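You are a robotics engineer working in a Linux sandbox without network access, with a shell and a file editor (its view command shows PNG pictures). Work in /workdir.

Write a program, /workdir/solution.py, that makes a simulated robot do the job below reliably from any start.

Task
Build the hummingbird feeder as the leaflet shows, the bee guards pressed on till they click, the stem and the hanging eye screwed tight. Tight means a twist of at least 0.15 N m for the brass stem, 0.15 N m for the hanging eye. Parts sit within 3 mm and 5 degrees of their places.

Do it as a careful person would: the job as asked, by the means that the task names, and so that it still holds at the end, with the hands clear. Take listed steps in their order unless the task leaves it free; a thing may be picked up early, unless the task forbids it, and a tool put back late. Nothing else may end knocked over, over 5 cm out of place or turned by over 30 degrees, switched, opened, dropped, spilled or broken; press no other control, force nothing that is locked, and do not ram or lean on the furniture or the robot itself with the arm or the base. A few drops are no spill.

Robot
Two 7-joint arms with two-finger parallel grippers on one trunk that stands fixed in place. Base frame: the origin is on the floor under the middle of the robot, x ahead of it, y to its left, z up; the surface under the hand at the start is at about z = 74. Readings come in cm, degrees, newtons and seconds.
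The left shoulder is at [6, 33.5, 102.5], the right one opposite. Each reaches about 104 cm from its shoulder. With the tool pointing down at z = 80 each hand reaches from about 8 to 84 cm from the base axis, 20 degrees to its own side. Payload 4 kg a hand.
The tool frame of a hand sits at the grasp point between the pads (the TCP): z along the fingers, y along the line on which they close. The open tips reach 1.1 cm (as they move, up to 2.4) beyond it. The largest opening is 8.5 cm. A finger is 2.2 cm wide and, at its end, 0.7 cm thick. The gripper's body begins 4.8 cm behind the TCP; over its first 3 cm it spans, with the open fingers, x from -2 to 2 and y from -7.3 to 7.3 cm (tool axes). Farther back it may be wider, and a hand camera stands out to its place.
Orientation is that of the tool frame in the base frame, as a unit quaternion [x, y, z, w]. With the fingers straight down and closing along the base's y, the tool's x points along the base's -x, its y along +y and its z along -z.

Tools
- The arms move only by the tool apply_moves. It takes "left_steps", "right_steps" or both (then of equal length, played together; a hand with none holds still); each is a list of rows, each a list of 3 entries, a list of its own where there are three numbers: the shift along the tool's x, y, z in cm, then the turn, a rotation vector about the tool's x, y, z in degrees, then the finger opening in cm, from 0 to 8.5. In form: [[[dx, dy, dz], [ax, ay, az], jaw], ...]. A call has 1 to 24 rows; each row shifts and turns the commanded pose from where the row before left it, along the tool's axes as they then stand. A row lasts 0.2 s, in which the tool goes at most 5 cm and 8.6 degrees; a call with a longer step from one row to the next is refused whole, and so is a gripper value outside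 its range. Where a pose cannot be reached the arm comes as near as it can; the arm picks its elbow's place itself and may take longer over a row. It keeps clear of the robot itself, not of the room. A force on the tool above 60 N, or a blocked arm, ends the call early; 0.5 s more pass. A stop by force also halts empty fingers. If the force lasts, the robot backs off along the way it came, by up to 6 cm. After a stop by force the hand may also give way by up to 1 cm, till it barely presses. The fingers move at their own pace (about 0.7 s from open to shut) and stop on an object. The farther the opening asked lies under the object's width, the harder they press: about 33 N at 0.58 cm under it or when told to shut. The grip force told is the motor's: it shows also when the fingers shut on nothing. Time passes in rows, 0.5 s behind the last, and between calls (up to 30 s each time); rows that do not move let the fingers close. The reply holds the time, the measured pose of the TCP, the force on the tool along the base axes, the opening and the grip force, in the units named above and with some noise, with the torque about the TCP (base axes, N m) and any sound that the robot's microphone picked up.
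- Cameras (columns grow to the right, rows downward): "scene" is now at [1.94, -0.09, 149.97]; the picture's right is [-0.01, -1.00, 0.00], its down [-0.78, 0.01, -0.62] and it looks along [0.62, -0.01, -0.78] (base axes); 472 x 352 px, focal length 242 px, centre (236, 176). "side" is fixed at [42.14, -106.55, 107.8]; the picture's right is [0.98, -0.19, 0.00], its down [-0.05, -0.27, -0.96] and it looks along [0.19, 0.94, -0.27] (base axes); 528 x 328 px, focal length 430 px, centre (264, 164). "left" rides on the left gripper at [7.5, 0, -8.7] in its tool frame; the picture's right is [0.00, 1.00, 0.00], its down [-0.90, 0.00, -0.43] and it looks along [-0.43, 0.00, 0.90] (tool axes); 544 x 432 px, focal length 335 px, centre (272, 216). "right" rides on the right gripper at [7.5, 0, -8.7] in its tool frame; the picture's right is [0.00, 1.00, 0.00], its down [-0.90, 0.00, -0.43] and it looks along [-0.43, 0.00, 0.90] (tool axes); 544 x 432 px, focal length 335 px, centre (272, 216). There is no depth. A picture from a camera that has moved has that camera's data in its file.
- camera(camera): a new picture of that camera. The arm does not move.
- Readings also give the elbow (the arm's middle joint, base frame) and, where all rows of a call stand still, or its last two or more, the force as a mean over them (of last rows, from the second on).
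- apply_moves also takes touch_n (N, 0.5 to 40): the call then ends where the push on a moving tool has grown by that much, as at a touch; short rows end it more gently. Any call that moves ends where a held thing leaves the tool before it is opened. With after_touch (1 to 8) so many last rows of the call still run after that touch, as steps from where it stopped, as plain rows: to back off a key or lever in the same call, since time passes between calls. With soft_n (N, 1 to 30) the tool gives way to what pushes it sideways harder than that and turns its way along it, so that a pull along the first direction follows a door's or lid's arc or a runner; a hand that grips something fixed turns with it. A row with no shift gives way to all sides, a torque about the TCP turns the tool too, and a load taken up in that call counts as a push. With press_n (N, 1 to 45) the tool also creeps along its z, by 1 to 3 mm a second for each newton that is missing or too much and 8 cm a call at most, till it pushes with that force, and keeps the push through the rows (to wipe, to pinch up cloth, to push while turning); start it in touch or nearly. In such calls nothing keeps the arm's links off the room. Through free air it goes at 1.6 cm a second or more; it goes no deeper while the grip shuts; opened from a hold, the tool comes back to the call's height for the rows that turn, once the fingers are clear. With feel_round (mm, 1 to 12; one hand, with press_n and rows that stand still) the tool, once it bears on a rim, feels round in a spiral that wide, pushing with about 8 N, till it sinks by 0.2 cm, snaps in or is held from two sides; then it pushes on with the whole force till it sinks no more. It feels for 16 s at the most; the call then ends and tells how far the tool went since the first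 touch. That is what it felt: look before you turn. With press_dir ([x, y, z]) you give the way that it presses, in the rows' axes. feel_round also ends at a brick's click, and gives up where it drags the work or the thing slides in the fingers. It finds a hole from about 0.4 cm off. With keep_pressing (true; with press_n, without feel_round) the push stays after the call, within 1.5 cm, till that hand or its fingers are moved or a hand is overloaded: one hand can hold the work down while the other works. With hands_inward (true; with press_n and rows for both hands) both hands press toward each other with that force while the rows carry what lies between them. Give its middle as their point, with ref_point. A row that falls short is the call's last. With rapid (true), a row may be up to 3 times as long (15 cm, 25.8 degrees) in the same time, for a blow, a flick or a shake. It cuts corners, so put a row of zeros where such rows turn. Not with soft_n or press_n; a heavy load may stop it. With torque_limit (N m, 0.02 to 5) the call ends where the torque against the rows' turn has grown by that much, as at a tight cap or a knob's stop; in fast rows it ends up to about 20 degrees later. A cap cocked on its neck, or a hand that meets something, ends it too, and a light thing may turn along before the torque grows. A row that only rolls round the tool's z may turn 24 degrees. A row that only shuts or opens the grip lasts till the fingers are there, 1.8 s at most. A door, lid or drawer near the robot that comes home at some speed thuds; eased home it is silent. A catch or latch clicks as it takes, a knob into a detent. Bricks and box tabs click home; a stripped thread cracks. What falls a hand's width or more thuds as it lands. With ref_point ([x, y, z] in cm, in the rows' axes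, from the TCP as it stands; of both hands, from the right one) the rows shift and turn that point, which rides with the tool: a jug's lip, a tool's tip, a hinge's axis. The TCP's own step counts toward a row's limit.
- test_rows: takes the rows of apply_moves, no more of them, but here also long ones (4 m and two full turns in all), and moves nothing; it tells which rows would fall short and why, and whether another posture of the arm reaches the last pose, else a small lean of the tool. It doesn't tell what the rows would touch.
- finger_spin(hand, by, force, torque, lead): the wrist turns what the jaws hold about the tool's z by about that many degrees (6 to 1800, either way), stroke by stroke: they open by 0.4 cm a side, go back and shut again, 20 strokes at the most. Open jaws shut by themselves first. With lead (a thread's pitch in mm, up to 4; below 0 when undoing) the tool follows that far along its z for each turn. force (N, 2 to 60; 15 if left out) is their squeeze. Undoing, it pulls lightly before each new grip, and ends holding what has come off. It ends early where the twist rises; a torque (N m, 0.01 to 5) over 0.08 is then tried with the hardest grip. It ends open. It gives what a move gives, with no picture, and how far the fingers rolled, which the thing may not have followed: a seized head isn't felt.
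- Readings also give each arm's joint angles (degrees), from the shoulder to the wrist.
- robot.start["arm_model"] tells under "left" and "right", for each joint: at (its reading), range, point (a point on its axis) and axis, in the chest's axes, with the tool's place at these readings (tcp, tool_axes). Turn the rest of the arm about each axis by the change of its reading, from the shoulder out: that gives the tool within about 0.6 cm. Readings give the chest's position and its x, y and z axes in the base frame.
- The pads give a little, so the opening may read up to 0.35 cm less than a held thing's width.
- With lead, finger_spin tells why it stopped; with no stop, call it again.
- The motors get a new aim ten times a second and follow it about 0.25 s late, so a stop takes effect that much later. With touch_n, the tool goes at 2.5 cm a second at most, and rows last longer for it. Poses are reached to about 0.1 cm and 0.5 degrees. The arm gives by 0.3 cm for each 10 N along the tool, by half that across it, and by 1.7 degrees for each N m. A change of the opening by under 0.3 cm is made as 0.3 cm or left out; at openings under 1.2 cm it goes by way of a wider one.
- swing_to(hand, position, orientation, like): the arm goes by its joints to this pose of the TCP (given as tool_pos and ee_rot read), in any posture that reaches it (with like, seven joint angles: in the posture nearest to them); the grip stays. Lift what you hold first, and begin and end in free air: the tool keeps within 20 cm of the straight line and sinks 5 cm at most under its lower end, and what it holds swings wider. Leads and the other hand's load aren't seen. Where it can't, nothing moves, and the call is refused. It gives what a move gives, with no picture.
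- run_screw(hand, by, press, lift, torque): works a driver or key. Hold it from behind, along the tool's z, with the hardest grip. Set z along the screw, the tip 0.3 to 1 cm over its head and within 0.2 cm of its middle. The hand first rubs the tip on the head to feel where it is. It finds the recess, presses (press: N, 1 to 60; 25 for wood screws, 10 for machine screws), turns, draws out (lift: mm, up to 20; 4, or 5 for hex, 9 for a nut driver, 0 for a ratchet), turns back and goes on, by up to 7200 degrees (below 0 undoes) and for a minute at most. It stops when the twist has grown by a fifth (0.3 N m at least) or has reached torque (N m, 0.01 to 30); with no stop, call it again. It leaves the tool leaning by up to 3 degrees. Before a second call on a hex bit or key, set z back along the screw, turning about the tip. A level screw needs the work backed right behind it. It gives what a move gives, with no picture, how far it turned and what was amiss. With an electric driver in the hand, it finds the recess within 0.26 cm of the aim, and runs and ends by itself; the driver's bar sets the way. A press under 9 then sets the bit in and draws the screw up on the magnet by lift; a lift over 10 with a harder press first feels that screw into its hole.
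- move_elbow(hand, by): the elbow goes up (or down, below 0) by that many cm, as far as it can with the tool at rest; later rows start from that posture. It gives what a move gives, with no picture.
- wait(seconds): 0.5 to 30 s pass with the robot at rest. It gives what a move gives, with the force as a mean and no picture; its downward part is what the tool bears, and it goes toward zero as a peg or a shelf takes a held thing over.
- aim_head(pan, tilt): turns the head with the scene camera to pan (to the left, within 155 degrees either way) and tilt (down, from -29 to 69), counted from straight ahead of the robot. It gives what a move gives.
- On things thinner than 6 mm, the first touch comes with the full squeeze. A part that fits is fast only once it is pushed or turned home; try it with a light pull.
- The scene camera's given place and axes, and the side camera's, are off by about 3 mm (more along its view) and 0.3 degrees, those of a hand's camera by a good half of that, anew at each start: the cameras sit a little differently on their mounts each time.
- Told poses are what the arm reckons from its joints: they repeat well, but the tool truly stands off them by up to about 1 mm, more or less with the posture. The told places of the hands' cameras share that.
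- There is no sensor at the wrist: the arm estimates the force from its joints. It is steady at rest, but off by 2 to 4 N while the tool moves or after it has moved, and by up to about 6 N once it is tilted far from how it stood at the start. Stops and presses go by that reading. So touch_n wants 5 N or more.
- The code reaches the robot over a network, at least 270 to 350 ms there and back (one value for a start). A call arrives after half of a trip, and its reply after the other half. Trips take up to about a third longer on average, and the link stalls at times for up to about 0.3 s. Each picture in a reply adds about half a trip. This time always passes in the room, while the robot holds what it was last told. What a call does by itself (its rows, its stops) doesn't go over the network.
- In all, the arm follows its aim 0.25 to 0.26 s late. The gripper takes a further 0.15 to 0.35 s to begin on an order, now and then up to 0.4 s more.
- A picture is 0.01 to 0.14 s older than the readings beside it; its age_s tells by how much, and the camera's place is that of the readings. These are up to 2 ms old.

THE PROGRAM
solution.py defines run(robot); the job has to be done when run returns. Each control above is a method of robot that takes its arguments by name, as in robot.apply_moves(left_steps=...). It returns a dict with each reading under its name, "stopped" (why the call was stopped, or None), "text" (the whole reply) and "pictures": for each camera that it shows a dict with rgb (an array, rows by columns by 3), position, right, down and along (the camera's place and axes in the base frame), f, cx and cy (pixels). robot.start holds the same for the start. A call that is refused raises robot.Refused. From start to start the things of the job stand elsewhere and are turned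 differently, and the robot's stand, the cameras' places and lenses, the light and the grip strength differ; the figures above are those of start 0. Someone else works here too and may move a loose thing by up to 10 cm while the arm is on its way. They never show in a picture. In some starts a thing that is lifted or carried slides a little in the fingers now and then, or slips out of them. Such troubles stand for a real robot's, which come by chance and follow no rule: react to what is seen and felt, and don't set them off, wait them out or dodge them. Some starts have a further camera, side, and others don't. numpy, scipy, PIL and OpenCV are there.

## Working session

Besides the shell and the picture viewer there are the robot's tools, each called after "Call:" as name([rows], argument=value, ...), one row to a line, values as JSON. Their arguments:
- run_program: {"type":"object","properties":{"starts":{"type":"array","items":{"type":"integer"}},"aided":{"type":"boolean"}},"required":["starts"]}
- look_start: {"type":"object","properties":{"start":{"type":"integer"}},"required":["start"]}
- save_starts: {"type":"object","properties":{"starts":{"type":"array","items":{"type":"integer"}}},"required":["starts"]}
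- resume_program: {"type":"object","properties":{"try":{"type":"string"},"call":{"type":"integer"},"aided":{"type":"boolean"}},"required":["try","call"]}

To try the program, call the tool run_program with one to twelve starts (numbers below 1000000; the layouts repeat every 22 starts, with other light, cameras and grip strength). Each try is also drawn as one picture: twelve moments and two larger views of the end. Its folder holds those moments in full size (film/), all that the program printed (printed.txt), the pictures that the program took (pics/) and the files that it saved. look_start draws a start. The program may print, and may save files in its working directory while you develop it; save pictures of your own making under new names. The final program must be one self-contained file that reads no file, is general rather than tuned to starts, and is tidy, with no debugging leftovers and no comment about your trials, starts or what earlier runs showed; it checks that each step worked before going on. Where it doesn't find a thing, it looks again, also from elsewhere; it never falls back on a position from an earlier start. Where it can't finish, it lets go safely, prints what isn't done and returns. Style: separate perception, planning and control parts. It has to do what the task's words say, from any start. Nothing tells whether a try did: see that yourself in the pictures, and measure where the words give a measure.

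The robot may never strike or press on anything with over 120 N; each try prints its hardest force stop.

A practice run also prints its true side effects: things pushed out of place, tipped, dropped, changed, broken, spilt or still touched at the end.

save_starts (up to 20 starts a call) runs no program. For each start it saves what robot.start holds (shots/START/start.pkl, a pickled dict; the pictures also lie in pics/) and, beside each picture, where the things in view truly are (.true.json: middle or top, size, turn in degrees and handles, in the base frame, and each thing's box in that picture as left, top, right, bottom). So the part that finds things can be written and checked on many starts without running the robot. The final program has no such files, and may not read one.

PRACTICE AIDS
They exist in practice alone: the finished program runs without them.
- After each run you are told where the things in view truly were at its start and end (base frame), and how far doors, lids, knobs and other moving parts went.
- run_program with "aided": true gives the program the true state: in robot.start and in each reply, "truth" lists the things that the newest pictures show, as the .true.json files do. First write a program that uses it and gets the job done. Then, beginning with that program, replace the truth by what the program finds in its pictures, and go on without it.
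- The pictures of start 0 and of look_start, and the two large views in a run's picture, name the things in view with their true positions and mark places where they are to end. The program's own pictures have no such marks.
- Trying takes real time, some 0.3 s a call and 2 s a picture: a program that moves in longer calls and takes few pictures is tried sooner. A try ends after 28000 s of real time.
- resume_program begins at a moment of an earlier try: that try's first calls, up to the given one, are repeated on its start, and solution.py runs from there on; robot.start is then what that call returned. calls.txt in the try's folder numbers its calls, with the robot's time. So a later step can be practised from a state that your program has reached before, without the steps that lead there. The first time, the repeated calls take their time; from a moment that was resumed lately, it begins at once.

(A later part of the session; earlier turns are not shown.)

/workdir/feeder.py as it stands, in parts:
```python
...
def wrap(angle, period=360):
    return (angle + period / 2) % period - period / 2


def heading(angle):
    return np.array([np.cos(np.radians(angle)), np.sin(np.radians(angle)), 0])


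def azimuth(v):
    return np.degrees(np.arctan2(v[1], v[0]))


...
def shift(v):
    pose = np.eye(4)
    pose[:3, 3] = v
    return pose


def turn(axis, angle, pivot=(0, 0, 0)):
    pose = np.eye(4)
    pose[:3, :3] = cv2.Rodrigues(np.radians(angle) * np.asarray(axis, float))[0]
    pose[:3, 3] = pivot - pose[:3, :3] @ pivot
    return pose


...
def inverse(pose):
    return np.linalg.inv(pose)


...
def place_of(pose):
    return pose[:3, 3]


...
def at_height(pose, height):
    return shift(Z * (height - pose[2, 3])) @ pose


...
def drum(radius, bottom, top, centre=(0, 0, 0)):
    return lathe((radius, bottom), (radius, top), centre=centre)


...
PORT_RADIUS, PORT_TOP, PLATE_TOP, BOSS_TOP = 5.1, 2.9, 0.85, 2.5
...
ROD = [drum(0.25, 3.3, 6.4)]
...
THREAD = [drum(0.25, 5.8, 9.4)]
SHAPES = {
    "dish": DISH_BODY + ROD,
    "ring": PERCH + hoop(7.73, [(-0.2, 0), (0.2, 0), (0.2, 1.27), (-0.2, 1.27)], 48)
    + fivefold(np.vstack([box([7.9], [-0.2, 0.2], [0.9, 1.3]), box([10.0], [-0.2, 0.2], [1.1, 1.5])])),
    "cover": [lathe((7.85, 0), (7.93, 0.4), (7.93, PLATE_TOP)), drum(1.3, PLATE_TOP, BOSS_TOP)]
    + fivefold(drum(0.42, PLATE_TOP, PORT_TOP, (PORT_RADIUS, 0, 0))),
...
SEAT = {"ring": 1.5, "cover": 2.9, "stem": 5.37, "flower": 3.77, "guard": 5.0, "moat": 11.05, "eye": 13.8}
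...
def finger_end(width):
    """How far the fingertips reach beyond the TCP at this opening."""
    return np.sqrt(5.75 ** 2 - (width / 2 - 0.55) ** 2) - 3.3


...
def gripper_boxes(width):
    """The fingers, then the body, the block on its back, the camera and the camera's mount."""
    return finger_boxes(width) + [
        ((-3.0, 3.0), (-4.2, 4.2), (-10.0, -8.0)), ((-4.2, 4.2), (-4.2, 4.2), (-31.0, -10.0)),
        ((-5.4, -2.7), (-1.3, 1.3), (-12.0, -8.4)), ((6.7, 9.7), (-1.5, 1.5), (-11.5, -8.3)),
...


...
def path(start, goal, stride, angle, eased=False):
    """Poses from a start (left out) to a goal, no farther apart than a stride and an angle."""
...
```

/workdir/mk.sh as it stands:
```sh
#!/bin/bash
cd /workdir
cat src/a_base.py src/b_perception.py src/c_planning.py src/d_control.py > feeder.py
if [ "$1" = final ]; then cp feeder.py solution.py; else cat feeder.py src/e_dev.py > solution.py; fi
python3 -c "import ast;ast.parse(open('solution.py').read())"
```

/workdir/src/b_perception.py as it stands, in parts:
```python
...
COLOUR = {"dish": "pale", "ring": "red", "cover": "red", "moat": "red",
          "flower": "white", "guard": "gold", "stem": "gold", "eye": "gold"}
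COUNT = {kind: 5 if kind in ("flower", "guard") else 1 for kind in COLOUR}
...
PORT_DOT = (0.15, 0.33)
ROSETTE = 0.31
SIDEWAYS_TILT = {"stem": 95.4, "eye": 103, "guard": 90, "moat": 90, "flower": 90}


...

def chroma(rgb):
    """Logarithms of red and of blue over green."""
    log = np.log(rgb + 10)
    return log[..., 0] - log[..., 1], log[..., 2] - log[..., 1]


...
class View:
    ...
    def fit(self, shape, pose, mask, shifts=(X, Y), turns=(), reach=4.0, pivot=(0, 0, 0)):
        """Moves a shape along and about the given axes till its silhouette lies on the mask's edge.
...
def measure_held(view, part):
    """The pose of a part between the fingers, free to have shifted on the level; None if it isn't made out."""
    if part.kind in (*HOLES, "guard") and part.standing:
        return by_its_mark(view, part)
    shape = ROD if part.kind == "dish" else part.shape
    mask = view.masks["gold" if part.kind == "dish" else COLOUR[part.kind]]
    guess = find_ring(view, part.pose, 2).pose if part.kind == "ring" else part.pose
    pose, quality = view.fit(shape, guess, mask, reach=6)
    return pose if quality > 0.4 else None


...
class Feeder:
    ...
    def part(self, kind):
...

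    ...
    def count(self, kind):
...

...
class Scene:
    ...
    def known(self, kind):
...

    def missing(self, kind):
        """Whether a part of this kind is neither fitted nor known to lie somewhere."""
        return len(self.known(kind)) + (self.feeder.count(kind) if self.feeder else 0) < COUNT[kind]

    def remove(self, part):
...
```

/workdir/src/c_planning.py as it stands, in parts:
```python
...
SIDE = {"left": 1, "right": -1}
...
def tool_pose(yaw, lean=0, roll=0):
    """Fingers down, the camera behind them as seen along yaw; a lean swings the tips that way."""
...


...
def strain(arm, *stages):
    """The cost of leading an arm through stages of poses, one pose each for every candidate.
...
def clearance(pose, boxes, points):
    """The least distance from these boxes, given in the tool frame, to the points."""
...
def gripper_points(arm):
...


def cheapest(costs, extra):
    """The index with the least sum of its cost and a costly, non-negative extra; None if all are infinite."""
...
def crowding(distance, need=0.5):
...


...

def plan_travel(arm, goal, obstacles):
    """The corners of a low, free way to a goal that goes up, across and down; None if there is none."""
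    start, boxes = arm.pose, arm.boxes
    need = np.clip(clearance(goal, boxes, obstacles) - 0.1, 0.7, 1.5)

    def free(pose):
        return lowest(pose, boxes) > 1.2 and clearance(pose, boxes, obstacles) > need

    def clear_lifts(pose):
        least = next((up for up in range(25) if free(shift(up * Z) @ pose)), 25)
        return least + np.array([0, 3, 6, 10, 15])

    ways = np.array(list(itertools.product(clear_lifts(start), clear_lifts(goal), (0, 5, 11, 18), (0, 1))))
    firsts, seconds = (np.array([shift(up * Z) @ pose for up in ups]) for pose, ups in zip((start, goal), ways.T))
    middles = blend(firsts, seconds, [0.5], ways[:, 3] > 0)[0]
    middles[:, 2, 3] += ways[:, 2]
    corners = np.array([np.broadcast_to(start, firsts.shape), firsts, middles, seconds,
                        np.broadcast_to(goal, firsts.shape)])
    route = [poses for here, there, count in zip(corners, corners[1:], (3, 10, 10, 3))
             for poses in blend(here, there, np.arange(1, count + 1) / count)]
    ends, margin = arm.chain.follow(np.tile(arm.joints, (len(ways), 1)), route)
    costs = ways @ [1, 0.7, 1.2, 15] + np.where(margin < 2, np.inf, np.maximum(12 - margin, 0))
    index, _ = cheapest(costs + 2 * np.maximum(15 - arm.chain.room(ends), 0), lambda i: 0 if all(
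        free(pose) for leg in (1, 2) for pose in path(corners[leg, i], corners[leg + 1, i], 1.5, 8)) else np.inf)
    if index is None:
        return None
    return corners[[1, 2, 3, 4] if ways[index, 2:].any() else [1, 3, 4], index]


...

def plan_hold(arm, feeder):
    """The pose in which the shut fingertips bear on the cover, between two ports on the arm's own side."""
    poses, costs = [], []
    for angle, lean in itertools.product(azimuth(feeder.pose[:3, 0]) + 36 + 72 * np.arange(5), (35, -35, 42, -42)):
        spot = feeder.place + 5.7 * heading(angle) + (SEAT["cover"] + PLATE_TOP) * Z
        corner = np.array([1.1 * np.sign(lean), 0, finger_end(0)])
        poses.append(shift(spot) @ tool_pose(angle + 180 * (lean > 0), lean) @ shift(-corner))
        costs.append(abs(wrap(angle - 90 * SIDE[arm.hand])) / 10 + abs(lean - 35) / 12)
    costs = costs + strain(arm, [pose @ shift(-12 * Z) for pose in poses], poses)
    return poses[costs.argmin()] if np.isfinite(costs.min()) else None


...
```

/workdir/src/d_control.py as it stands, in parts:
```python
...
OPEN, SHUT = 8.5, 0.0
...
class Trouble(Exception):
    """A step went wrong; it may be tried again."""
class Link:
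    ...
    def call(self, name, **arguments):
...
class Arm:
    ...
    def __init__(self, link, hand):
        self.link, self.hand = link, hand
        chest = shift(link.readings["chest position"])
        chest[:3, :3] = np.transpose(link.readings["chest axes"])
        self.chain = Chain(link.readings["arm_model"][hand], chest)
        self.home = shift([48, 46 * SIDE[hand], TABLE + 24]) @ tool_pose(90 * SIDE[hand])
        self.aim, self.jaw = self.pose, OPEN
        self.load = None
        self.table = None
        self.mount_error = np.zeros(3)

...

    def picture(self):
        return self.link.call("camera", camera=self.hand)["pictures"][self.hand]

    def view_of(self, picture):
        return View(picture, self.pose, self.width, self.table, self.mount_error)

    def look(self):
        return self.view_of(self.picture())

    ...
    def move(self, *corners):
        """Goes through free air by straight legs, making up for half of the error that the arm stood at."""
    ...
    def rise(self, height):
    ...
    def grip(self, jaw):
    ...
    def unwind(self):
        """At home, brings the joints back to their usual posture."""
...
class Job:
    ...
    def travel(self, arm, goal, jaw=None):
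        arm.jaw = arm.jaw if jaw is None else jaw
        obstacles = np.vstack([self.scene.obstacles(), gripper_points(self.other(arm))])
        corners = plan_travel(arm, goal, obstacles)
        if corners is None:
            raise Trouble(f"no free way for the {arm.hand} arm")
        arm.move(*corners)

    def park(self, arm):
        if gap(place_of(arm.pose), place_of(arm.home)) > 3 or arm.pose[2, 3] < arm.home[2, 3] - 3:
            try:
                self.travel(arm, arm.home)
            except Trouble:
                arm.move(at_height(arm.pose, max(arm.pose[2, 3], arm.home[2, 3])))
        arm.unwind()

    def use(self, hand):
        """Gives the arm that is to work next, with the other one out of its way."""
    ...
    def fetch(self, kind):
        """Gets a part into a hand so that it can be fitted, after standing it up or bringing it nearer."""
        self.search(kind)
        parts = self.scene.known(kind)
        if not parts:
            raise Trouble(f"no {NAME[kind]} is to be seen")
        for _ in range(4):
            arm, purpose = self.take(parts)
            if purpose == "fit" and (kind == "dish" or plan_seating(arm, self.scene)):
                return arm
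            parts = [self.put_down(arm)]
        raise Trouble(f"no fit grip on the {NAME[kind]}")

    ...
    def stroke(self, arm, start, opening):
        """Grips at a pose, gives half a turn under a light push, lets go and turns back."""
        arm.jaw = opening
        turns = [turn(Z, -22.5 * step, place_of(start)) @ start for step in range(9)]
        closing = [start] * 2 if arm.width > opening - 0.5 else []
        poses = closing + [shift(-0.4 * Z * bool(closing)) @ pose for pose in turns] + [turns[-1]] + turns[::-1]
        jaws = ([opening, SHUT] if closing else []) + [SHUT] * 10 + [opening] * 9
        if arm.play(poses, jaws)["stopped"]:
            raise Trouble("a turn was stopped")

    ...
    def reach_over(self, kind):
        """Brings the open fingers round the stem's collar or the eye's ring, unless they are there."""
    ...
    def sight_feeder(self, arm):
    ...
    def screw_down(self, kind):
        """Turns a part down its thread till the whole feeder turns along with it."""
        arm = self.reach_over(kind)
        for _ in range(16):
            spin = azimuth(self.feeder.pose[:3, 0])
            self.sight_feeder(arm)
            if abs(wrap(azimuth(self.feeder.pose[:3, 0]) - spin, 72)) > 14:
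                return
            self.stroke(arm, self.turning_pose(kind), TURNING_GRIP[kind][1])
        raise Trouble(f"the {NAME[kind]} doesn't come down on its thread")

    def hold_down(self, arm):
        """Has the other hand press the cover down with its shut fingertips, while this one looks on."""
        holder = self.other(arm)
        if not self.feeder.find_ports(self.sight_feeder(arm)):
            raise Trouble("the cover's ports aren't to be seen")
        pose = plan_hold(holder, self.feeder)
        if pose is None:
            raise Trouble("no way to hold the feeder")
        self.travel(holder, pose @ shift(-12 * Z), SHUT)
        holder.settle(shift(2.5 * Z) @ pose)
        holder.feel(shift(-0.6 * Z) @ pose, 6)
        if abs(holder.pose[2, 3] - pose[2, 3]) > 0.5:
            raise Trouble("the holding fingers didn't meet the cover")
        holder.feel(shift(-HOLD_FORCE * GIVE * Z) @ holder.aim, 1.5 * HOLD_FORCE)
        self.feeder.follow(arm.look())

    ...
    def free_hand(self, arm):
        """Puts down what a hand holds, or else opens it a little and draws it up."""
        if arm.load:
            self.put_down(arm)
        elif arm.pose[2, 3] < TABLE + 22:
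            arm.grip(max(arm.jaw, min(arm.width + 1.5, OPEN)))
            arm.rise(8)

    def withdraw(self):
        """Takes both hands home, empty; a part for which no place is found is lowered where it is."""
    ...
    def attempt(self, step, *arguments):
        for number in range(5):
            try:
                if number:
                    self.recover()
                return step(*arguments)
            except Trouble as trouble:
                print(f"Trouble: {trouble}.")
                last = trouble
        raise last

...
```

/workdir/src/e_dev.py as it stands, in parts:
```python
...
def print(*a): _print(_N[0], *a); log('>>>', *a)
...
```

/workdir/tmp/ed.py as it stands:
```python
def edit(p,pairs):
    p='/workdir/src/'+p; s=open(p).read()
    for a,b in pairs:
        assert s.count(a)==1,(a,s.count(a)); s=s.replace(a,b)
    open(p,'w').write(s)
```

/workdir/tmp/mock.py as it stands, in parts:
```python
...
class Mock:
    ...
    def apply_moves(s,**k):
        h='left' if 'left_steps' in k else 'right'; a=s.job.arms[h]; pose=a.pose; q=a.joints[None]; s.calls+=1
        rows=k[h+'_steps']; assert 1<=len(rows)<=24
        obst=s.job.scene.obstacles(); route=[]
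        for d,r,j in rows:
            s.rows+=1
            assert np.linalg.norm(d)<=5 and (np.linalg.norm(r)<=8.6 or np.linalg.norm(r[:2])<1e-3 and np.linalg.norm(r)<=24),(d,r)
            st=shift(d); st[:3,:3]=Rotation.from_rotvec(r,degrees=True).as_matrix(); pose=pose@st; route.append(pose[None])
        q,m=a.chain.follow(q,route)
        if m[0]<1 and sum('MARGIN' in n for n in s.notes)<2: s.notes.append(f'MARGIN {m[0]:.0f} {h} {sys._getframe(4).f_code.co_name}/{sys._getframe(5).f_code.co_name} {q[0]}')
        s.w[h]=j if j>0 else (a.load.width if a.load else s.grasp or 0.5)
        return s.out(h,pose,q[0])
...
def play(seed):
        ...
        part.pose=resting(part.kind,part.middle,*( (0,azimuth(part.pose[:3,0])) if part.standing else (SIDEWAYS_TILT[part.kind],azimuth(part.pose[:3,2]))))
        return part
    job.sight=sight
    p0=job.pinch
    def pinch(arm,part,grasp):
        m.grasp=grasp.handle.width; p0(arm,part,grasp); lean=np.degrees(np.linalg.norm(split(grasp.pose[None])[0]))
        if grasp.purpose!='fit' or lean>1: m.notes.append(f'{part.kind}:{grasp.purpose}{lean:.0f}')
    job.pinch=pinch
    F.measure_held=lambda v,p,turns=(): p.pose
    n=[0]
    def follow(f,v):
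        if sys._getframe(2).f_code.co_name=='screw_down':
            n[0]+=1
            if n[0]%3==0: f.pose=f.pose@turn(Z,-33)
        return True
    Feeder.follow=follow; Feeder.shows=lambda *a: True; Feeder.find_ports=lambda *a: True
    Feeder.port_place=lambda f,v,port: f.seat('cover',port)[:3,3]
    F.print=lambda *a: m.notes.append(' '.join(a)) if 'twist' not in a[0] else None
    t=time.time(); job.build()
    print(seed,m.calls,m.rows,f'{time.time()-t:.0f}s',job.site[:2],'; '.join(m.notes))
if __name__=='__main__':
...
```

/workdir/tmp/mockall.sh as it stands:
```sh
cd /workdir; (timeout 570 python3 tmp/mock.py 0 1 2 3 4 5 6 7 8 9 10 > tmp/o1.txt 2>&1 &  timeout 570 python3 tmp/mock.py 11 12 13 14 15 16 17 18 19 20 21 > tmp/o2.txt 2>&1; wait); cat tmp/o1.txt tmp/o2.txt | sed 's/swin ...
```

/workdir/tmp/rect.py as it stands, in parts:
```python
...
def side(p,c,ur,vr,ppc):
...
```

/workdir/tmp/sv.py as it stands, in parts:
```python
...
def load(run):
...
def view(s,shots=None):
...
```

View /workdir/tmp/m.png

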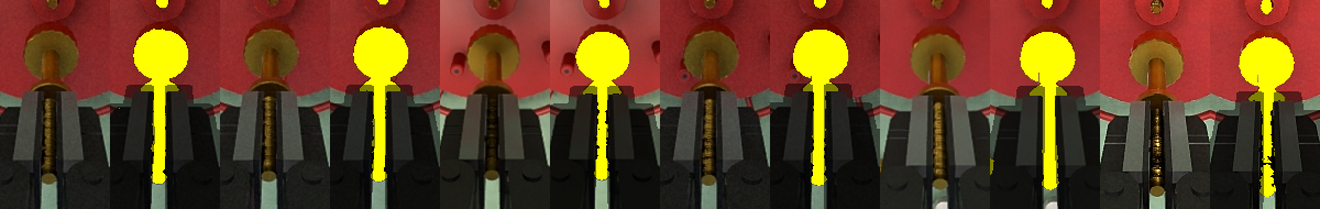

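```bash
cd /workdir; python3 - <<'E'
import sys; sys.path[:0]=['/workdir/tmp']
from sv import *
for run in ('022_start0','023_start11','023_start0','023_start1','023_start2'):
  S=load(run)
  for i,s in enumerate(S):
    if 'line_up' in s['tag'] and s['load'][0]=='stem':
        out=[]
        j=max(k for k in range(i) if S[k]['tag'].endswith('pinch.look'))
        for shape,mask in (([drum(1.3,1.39,1.4)]+SHAPES['stem'][1:],lambda v:v.masks['gold']),(THREAD,lambda v:v.masks['gold']),(THREAD,lambda v:ndimage.binary_closing(v.masks['gold'],np.ones((5,1))))):
          o=[]
          for t in (S[j],s):
            v=view(t,S); pose=t['tool']@s['load'][1]; p,q=v.fit(shape,pose,mask(v),reach=6); o+=[*((place_of(p)-place_of(pose))@t['tool'][:3,:2]).round(2).tolist(),round(float(q),2)]
          out.append(o)
        print(run,s['n'],*out)
E
```

```text
022_start0 110 [0.08, 0.0, 0.69, 0.17, 0.01, 0.92] [0.07, -0.04, 0.67, 0.17, 0.01, 0.69] [0.07, -0.03, 0.66, 0.17, 0.01, 0.69]
022_start0 126 [0.08, 0.0, 0.68, 0.01, 0.05, 0.89] [0.05, 0.02, 0.62, -0.01, 0.08, 0.71] [0.06, 0.02, 0.68, -0.01, 0.05, 0.71]
022_start0 142 [0.07, 0.01, 0.68, 0.26, 0.04, 0.9] [0.04, 0.03, 0.76, 0.68, 0.09, 0.41] [0.05, 0.01, 0.65, 0.85, -0.4, 0.82]
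022_start0 158 [0.07, 0.01, 0.67, 0.08, -0.02, 0.92] [0.07, 0.04, 0.69, 0.1, -0.05, 0.64] [0.06, 0.02, 0.68, 0.1, -0.05, 0.64]
022_start0 174 [0.08, 0.0, 0.68, 0.15, -0.01, 0.89] [0.06, 0.01, 0.79, 0.15, 0.02, 0.59] [0.06, 0.01, 0.79, 0.15, -0.0, 0.63]
023_start11 103 [0.07, -0.0, 0.63, 0.1, -0.01, 0.91] [0.06, -0.01, 0.78, 0.09, 0.06, 0.8] [0.06, 0.01, 0.79, 0.1, 0.0, 0.75]
023_start0 102 [0.07, 0.0, 0.71, 0.08, 0.02, 0.89] [0.05, -0.01, 0.68, 0.05, 0.04, 0.71] [0.05, 0.02, 0.64, 0.05, 0.0, 0.65]
023_start1 90 [0.08, -0.0, 0.69, 0.07, -0.02, 0.9] [0.08, 0.0, 0.67, 0.06, 0.0, 0.7] [0.08, 0.0, 0.67, 0.06, 0.0, 0.7]
023_start2 114 [0.48, 0.01, 0.53, 0.06, -0.03, 0.87] [-0.01, -0.03, 0.72, -0.06, -0.13, 0.86] [-0.01, -0.03, 0.72, -0.05, -0.11, 0.84]
```

```bash
cd /workdir; python3 - <<'E'
import sys; sys.path[:0]=['/workdir/tmp']
from ed import edit
edit('b_perception.py',[
('''    shape = ROD if part.kind == "dish" else part.shape
    mask = view.masks["gold" if part.kind == "dish" else COLOUR[part.kind]]
''','''    shapes = {"dish": [ROD], "stem": [part.shape, STEM_OVER_RED]}.get(part.kind, [part.shape])
    mask = view.masks["gold" if part.kind == "dish" else COLOUR[part.kind]]
'''),
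('pose, quality = view.fit(shape, guess, mask, reach=6)','pose, quality = max((view.fit(shape, guess, mask, reach=6) for shape in shapes), key=lambda fit: fit[1])'),
('''ROSETTE = 0.31
''','''ROSETTE = 0.31
STEM_OVER_RED = [drum(1.3, 1.25, 1.4)] + SHAPES["stem"][1:]  # the nut's side mirrors the cover
'''),
('''def chroma(rgb):''','''def camera_pose(picture):
    pose = shift(picture["position"])
    pose[:3, :3] = np.transpose([picture["right"], picture["down"], picture["along"]])
    return pose


def chroma(rgb):'''),
])
edit('c_planning.py',[
('''def plan_travel(arm, goal, obstacles):
    """The corners of a low, free way to a goal that goes up, across and down; None if there is none."""
    start, boxes = arm.pose, arm.boxes
    need = np.clip(clearance(goal, boxes, obstacles) - 0.1, 0.7, 1.5)
''','''def plan_travel(arm, goal, obstacles, need):
    """The corners of a low way to a goal that goes up, across and down with the room needed; None if there is none."""
    start, boxes = arm.pose, arm.boxes
    need = min(need, max(clearance(goal, boxes, obstacles) - 0.1, 0.7))
'''),
('''def plan_hold(arm, feeder):
    """The pose in which the shut fingertips bear on the cover, between two ports on the arm's own side."""
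    poses, costs = [], []
    for angle, lean in itertools.product(azimuth(feeder.pose[:3, 0]) + 36 + 72 * np.arange(5), (35, -35, 42, -42)):
        spot = feeder.place + 5.7 * heading(angle) + (SEAT["cover"] + PLATE_TOP) * Z
        corner = np.array([1.1 * np.sign(lean), 0, finger_end(0)])
        poses.append(shift(spot) @ tool_pose(angle + 180 * (lean > 0), lean) @ shift(-corner))
        costs.append(abs(wrap(angle - 90 * SIDE[arm.hand])) / 10 + abs(lean - 35) / 12)
    costs = costs + strain(arm, [pose @ shift(-12 * Z) for pose in poses], poses)
    return poses[costs.argmin()] if np.isfinite(costs.min()) else None
''','''def plan_hold(arm, worker, scene):
    """The pose in which the shut fingertips bear on the cover, between two ports on the arm's own side."""
    feeder = scene.feeder
    obstacles = np.vstack([scene.obstacles(but=["cover", "dish"]), gripper_points(worker)])
    poses, costs = [], []
    for angle, skew, lean in itertools.product(azimuth(feeder.pose[:3, 0]) + 36 + 72 * np.arange(5),
                                               (0, 12, -12, 24, -24, 36, -36), (35, -35, 42, -42)):
        spot = feeder.place + 5.7 * heading(angle) + (SEAT["cover"] + PLATE_TOP) * Z
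        corner = np.array([1.1 * np.sign(lean), 0, finger_end(0)])
        poses.append(shift(spot) @ tool_pose(angle + skew + 180 * (lean > 0), lean) @ shift(-corner))
        costs.append(abs(wrap(angle + skew - 90 * SIDE[arm.hand])) / 10 + abs(skew) / 12 + abs(lean - 35) / 12)
    costs = costs + strain(arm, [pose @ shift(-12 * Z) for pose in poses], poses)
    index, _ = cheapest(costs, lambda i: crowding(min(
        clearance(shift(up * Z) @ poses[i], gripper_boxes(0), obstacles) for up in (0, 2.5)), 0.3))
    return None if index is None else poses[index]
'''),
])
edit('d_control.py',[
('''        self.aim, self.jaw = self.pose, OPEN
''','''        self.mount = inverse(self.pose) @ camera_pose(link.readings["pictures"][hand])
        self.aim, self.jaw = self.pose, OPEN
'''),
('''    def picture(self):
        return self.link.call("camera", camera=self.hand)["pictures"][self.hand]
''','''    def picture(self):
        """A new picture; its camera's place also tells where the tool has come to rest."""
        picture = self.link.call("camera", camera=self.hand)["pictures"][self.hand]
        pose = camera_pose(picture) @ inverse(self.mount)
        self.link.readings[f"{self.hand}_tool_pos"] = place_of(pose)
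        self.link.readings[f"{self.hand}_ee_rot"] = Rotation.from_matrix(pose[:3, :3]).as_quat()
        return picture
'''),
('''        corners = plan_travel(arm, goal, obstacles)
        if corners is None:
            raise Trouble(f"no free way for the {arm.hand} arm")
        arm.move(*corners)
''','''        for need in (1.5, 0.8, 0.3):
            corners = plan_travel(arm, goal, obstacles, need)
            if corners is not None:
                return arm.move(*corners)
        raise Trouble(f"no free way for the {arm.hand} arm")
'''),
('''            except Trouble:
                arm.move(at_height(arm.pose, max(arm.pose[2, 3], arm.home[2, 3])))
        arm.unwind()
''','''            except Trouble:
                with suppress(Trouble):
                    arm.move(at_height(arm.pose, max(arm.pose[2, 3], arm.home[2, 3] + 4)))
        arm.unwind()
'''),
('''        parts = self.scene.known(kind)
        if not parts:''','''        parts = self.scene.likeliest(kind)
        if not parts:'''),
('''        turns = [turn(Z, -22.5 * step, place_of(start)) @ start for step in range(9)]
''','''        turns = [turn(Z, angle, place_of(start)) @ start for angle in np.linspace(0, -180, 22)]
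'''),
('''[SHUT] * 10 + [opening] * 9''','''[SHUT] * len(turns) + [opening] * len(turns)'''),
(''' + [turns[-1]] + turns[::-1]''',''' + turns[::-1]'''),
('''        """Turns a part down its thread till the whole feeder turns along with it."""
        arm = self.reach_over(kind)
        for _ in range(16):
            spin = azimuth(self.feeder.pose[:3, 0])
            self.sight_feeder(arm)
            if abs(wrap(azimuth(self.feeder.pose[:3, 0]) - spin, 72)) > 14:
                return
''','''        """Turns a part down its thread till the whole feeder has turned along with it twice running."""
        arm = self.reach_over(kind)
        dragged = []
        for _ in range(20):
            spin = azimuth(self.feeder.pose[:3, 0])
            self.sight_feeder(arm)
            dragged.append(abs(wrap(azimuth(self.feeder.pose[:3, 0]) - spin, 72)) > 14)
            if len(dragged) > 5 and all(dragged[-2:]):
                return
'''),
('plan_hold(holder, self.feeder)','plan_hold(holder, arm, self.scene)'),
('''            arm.grip(max(arm.jaw, min(arm.width + 1.5, OPEN)))
            arm.rise(8)
''','''            arm.grip(max(arm.jaw, min(arm.width + 1.5, OPEN)))
            with suppress(Trouble):
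                arm.rise(8)
'''),
('for number in range(5):','for number in range(6):'),
])
edit('b_perception.py',[
('''    def missing(self, kind):
        """Whether a part of this kind is neither fitted nor known to lie somewhere."""
        return len(self.known(kind)) + (self.feeder.count(kind) if self.feeder else 0) < COUNT[kind]
''','''    def needed(self, kind):
        return COUNT[kind] - (self.feeder.count(kind) if self.feeder else 0)

    def missing(self, kind):
        """Whether a part of this kind is neither fitted nor known to lie somewhere."""
        return len(self.known(kind)) < self.needed(kind)

    def likeliest(self, kind):
        """The best seen parts of a kind, as many as are still needed."""
        return sorted(self.known(kind), key=lambda part: -part.quality)[:self.needed(kind)]
'''),
])
E
grep -n "def stroke" -A12 src/d_control.py; grep -n "def unwind" -A9 src/d_control.py
```

```text
445:    def stroke(self, arm, start, opening):
446-        """Grips at a pose, gives half a turn under a light push, lets go and turns back."""
447-        arm.jaw = opening
448-        turns = [turn(Z, angle, place_of(start)) @ start for angle in np.linspace(0, -180, 22)]
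449-        closing = [start] * 2 if arm.width > opening - 0.5 else []
450-        poses = closing + [shift(-0.4 * Z * bool(closing)) @ pose for pose in turns] + turns[::-1]
451-        jaws = ([opening, SHUT] if closing else []) + [SHUT] * len(turns) + [opening] * len(turns)
452-        if arm.play(poses, jaws)["stopped"]:
453-            raise Trouble("a turn was stopped")
454-
455-    def turning_pose(self, kind):
456-        """The pose on the feeder's axis in which the working hand, turned as it is, grips the part on top."""
457-        return upright(self.feeder.place, TABLE + TURNING_GRIP[kind][0]) @ tool_pose(split(self.arm.aim[None])[1][0])
161:    def unwind(self):
162-        """At home, brings the joints back to their usual posture."""
163-        if abs(self.joints - PARK_JOINTS).max() > 25:
164-            self.link.call("swing_to", hand=self.hand, position=place_of(self.home).tolist(),
165-                           orientation=Rotation.from_matrix(self.home[:3, :3]).as_quat().tolist(),
166-                           like=PARK_JOINTS.tolist())
167-            self.aim = self.home
168-
169-
170-class Job:
```

```bash
cd /workdir; python3 - <<'E'
import sys; sys.path[:0]=['/workdir/tmp']
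from ed import edit
edit('d_control.py',[
(''' for pose in turns] + turns[::-1]''',''' for pose in turns] + [turns[-1]] + turns[::-1]'''),
('[SHUT] * len(turns) + [opening] * len(turns)','[SHUT] * (len(turns) + 1) + [opening] * len(turns)'),
])
s=open('tmp/mock.py').read()
s=s.replace("if n[0]%3==0: f.pose","if n[0]%8>4: f.pose")
s=s.replace("        s.w[h]=j if j>0","        if sys._getframe(4).f_code.co_name=='hold_down' and 'touch_n' in k and k['touch_n']==6: pose=shift(0.6*Z)@pose\n        s.w[h]=j if j>0")
s=s.replace("F.measure_held=lambda v,p,turns=(): p.pose","F.measure_held=lambda v,p: p.pose\n    h0=F.plan_hold\n    def ph(a,w,sc):\n        r=h0(a,w,sc); m.notes.append('hold None' if r is None else f'hold {azimuth(place_of(r)-sc.feeder.place):.0f}/{azimuth(-r[:3,2]):.0f}'); return r\n    F.plan_hold=ph")
s=s.replace("    print(seed,m.calls","    F.plan_hold=h0\n    print(seed,m.calls")
open('tmp/mock.py','w').write(s)
E
./mk.sh; bash tmp/mockall.sh
```

```text
0 339 2626 18s [57. -1.] stem:raise40; hold -101/-90; flower:fit15; eye:bring0; eye:raise45; hold -60/-81; OK
1 337 2546 18s [53. -1.] stem:raise40; hold -101/-90; guard:fit15; guard:fit8; eye:bring0; eye:raise45; hold -58/-69; OK
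2 338 2579 19s [62.1 -1.2] stem:bring0; stem:raise40; hold -101/-90; guard:fit15; guard:fit15; guard:fit8; guard:fit15; eye:bring0; eye:raise45; hold -60/-81; OK
3 327 2557 21s [46. -3.] cover:fit15; stem:raise40; hold -101/-90; flower:fit8; guard:fit8; moat:fit15; eye:raise45; hold -58/-69; OK; swing left
4 347 2664 17s [49.  1.] stem:raise40; hold -101/-90; flower:fit8; guard:fit15; guard:fit15; eye:bring0; eye:raise45; hold -58/-69; OK; swing left
5 344 2574 18s [50.  5.] cover:fit8; stem:raise40; hold -101/-90; guard:fit15; eye:raise45; hold -58/-69; OK
6 328 2546 18s [45.9  5.1] stem:bring0; stem:raise40; hold -101/-90; guard:fit15; moat:fit15; eye:raise45; hold -58/-69; OK; swing right
7 361 2750 16s [46.  5.] stem:bring19; stem:raise40; hold -101/-90; flower:fit8; flower:fit8; flower:fit15; guard:fit8; moat:fit15; eye:bring0; eye:raise45; hold -58/-69; OK; swing left
8 335 2590 17s [49.5 -0.9] stem:bring40; stem:raise40; hold -101/-90; flower:fit15; flower:bring32; eye:raise45; hold -58/-69; OK; swing left
9 329 2591 16s [44.  4.] stem:raise40; dish:fit8; cover:fit8; hold -101/-90; guard:fit8; moat:fit15; eye:raise45; hold -58/-69; OK
10 353 2683 17s [48.  0.] stem:raise40; hold 112/90; flower:fit8; flower:bring24; guard:fit15; guard:bring32; eye:raise45; hold 87/87; OK; swing right
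11 348 2678 19s [50. -2.] stem:bring0; stem:raise40; hold -101/-90; flower:fit8; moat:fit15; eye:bring15; eye:raise45; hold -58/-69; OK
12 348 2709 19s [49.  2.] dish:fit8; stem:raise40; hold -101/-90; flower:fit8; guard:bring24; moat:fit15; eye:raise45; hold -58/-69; OK; swing left
13 340 2670 15s [49. -2.] stem:raise40; hold -101/-90; flower:fit15; guard:bring24; guard:fit8; eye:raise45; hold -58/-69; OK
14 359 2765 18s [41.  3.] stem:bring0; stem:raise40; hold -100/-78; guard:fit15; guard:fit8; guard:bring24; eye:bring0; eye:raise45; hold -58/-69; OK
15 338 2617 22s [50.  0.] stem:bring15; stem:raise40; hold -101/-90; flower:fit8; flower:fit8; eye:raise45; hold -58/-69; OK
16 347 2636 19s [48. -2.] stem:raise40; hold -101/-90; guard:bring24; eye:raise45; hold -58/-69; OK; swing left
17 348 2680 18s [45. -1.] added guard; stem:bring0; stem:raise40; hold -101/-90; flower:fit8; flower:bring32; guard:fit15; moat:fit8; eye:raise45; hold -58/-69; OK; swing left
18 344 2591 18s [54.  6.] stem:bring15; stem:raise40; hold -101/-90; flower:fit15; eye:raise45; hold -60/-81; OK
19 359 2739 18s [43.  6.] stem:bring0; stem:raise40; hold -101/-90; flower:fit8; moat:bring24; eye:raise45; hold -58/-69; OK
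20 324 2524 13s [46. -6.] stem:bring0; stem:raise40; hold -101/-90; flower:fit8; moat:fit8; eye:raise45; hold -58/-69; OK; swing left
21 348 2669 16s [50.  0.] stem:bring0; stem:raise40; hold -101/-90; flower:fit15; flower:fit8; moat:bring32; eye:raise45; hold -60/-81; OK; swing right
```

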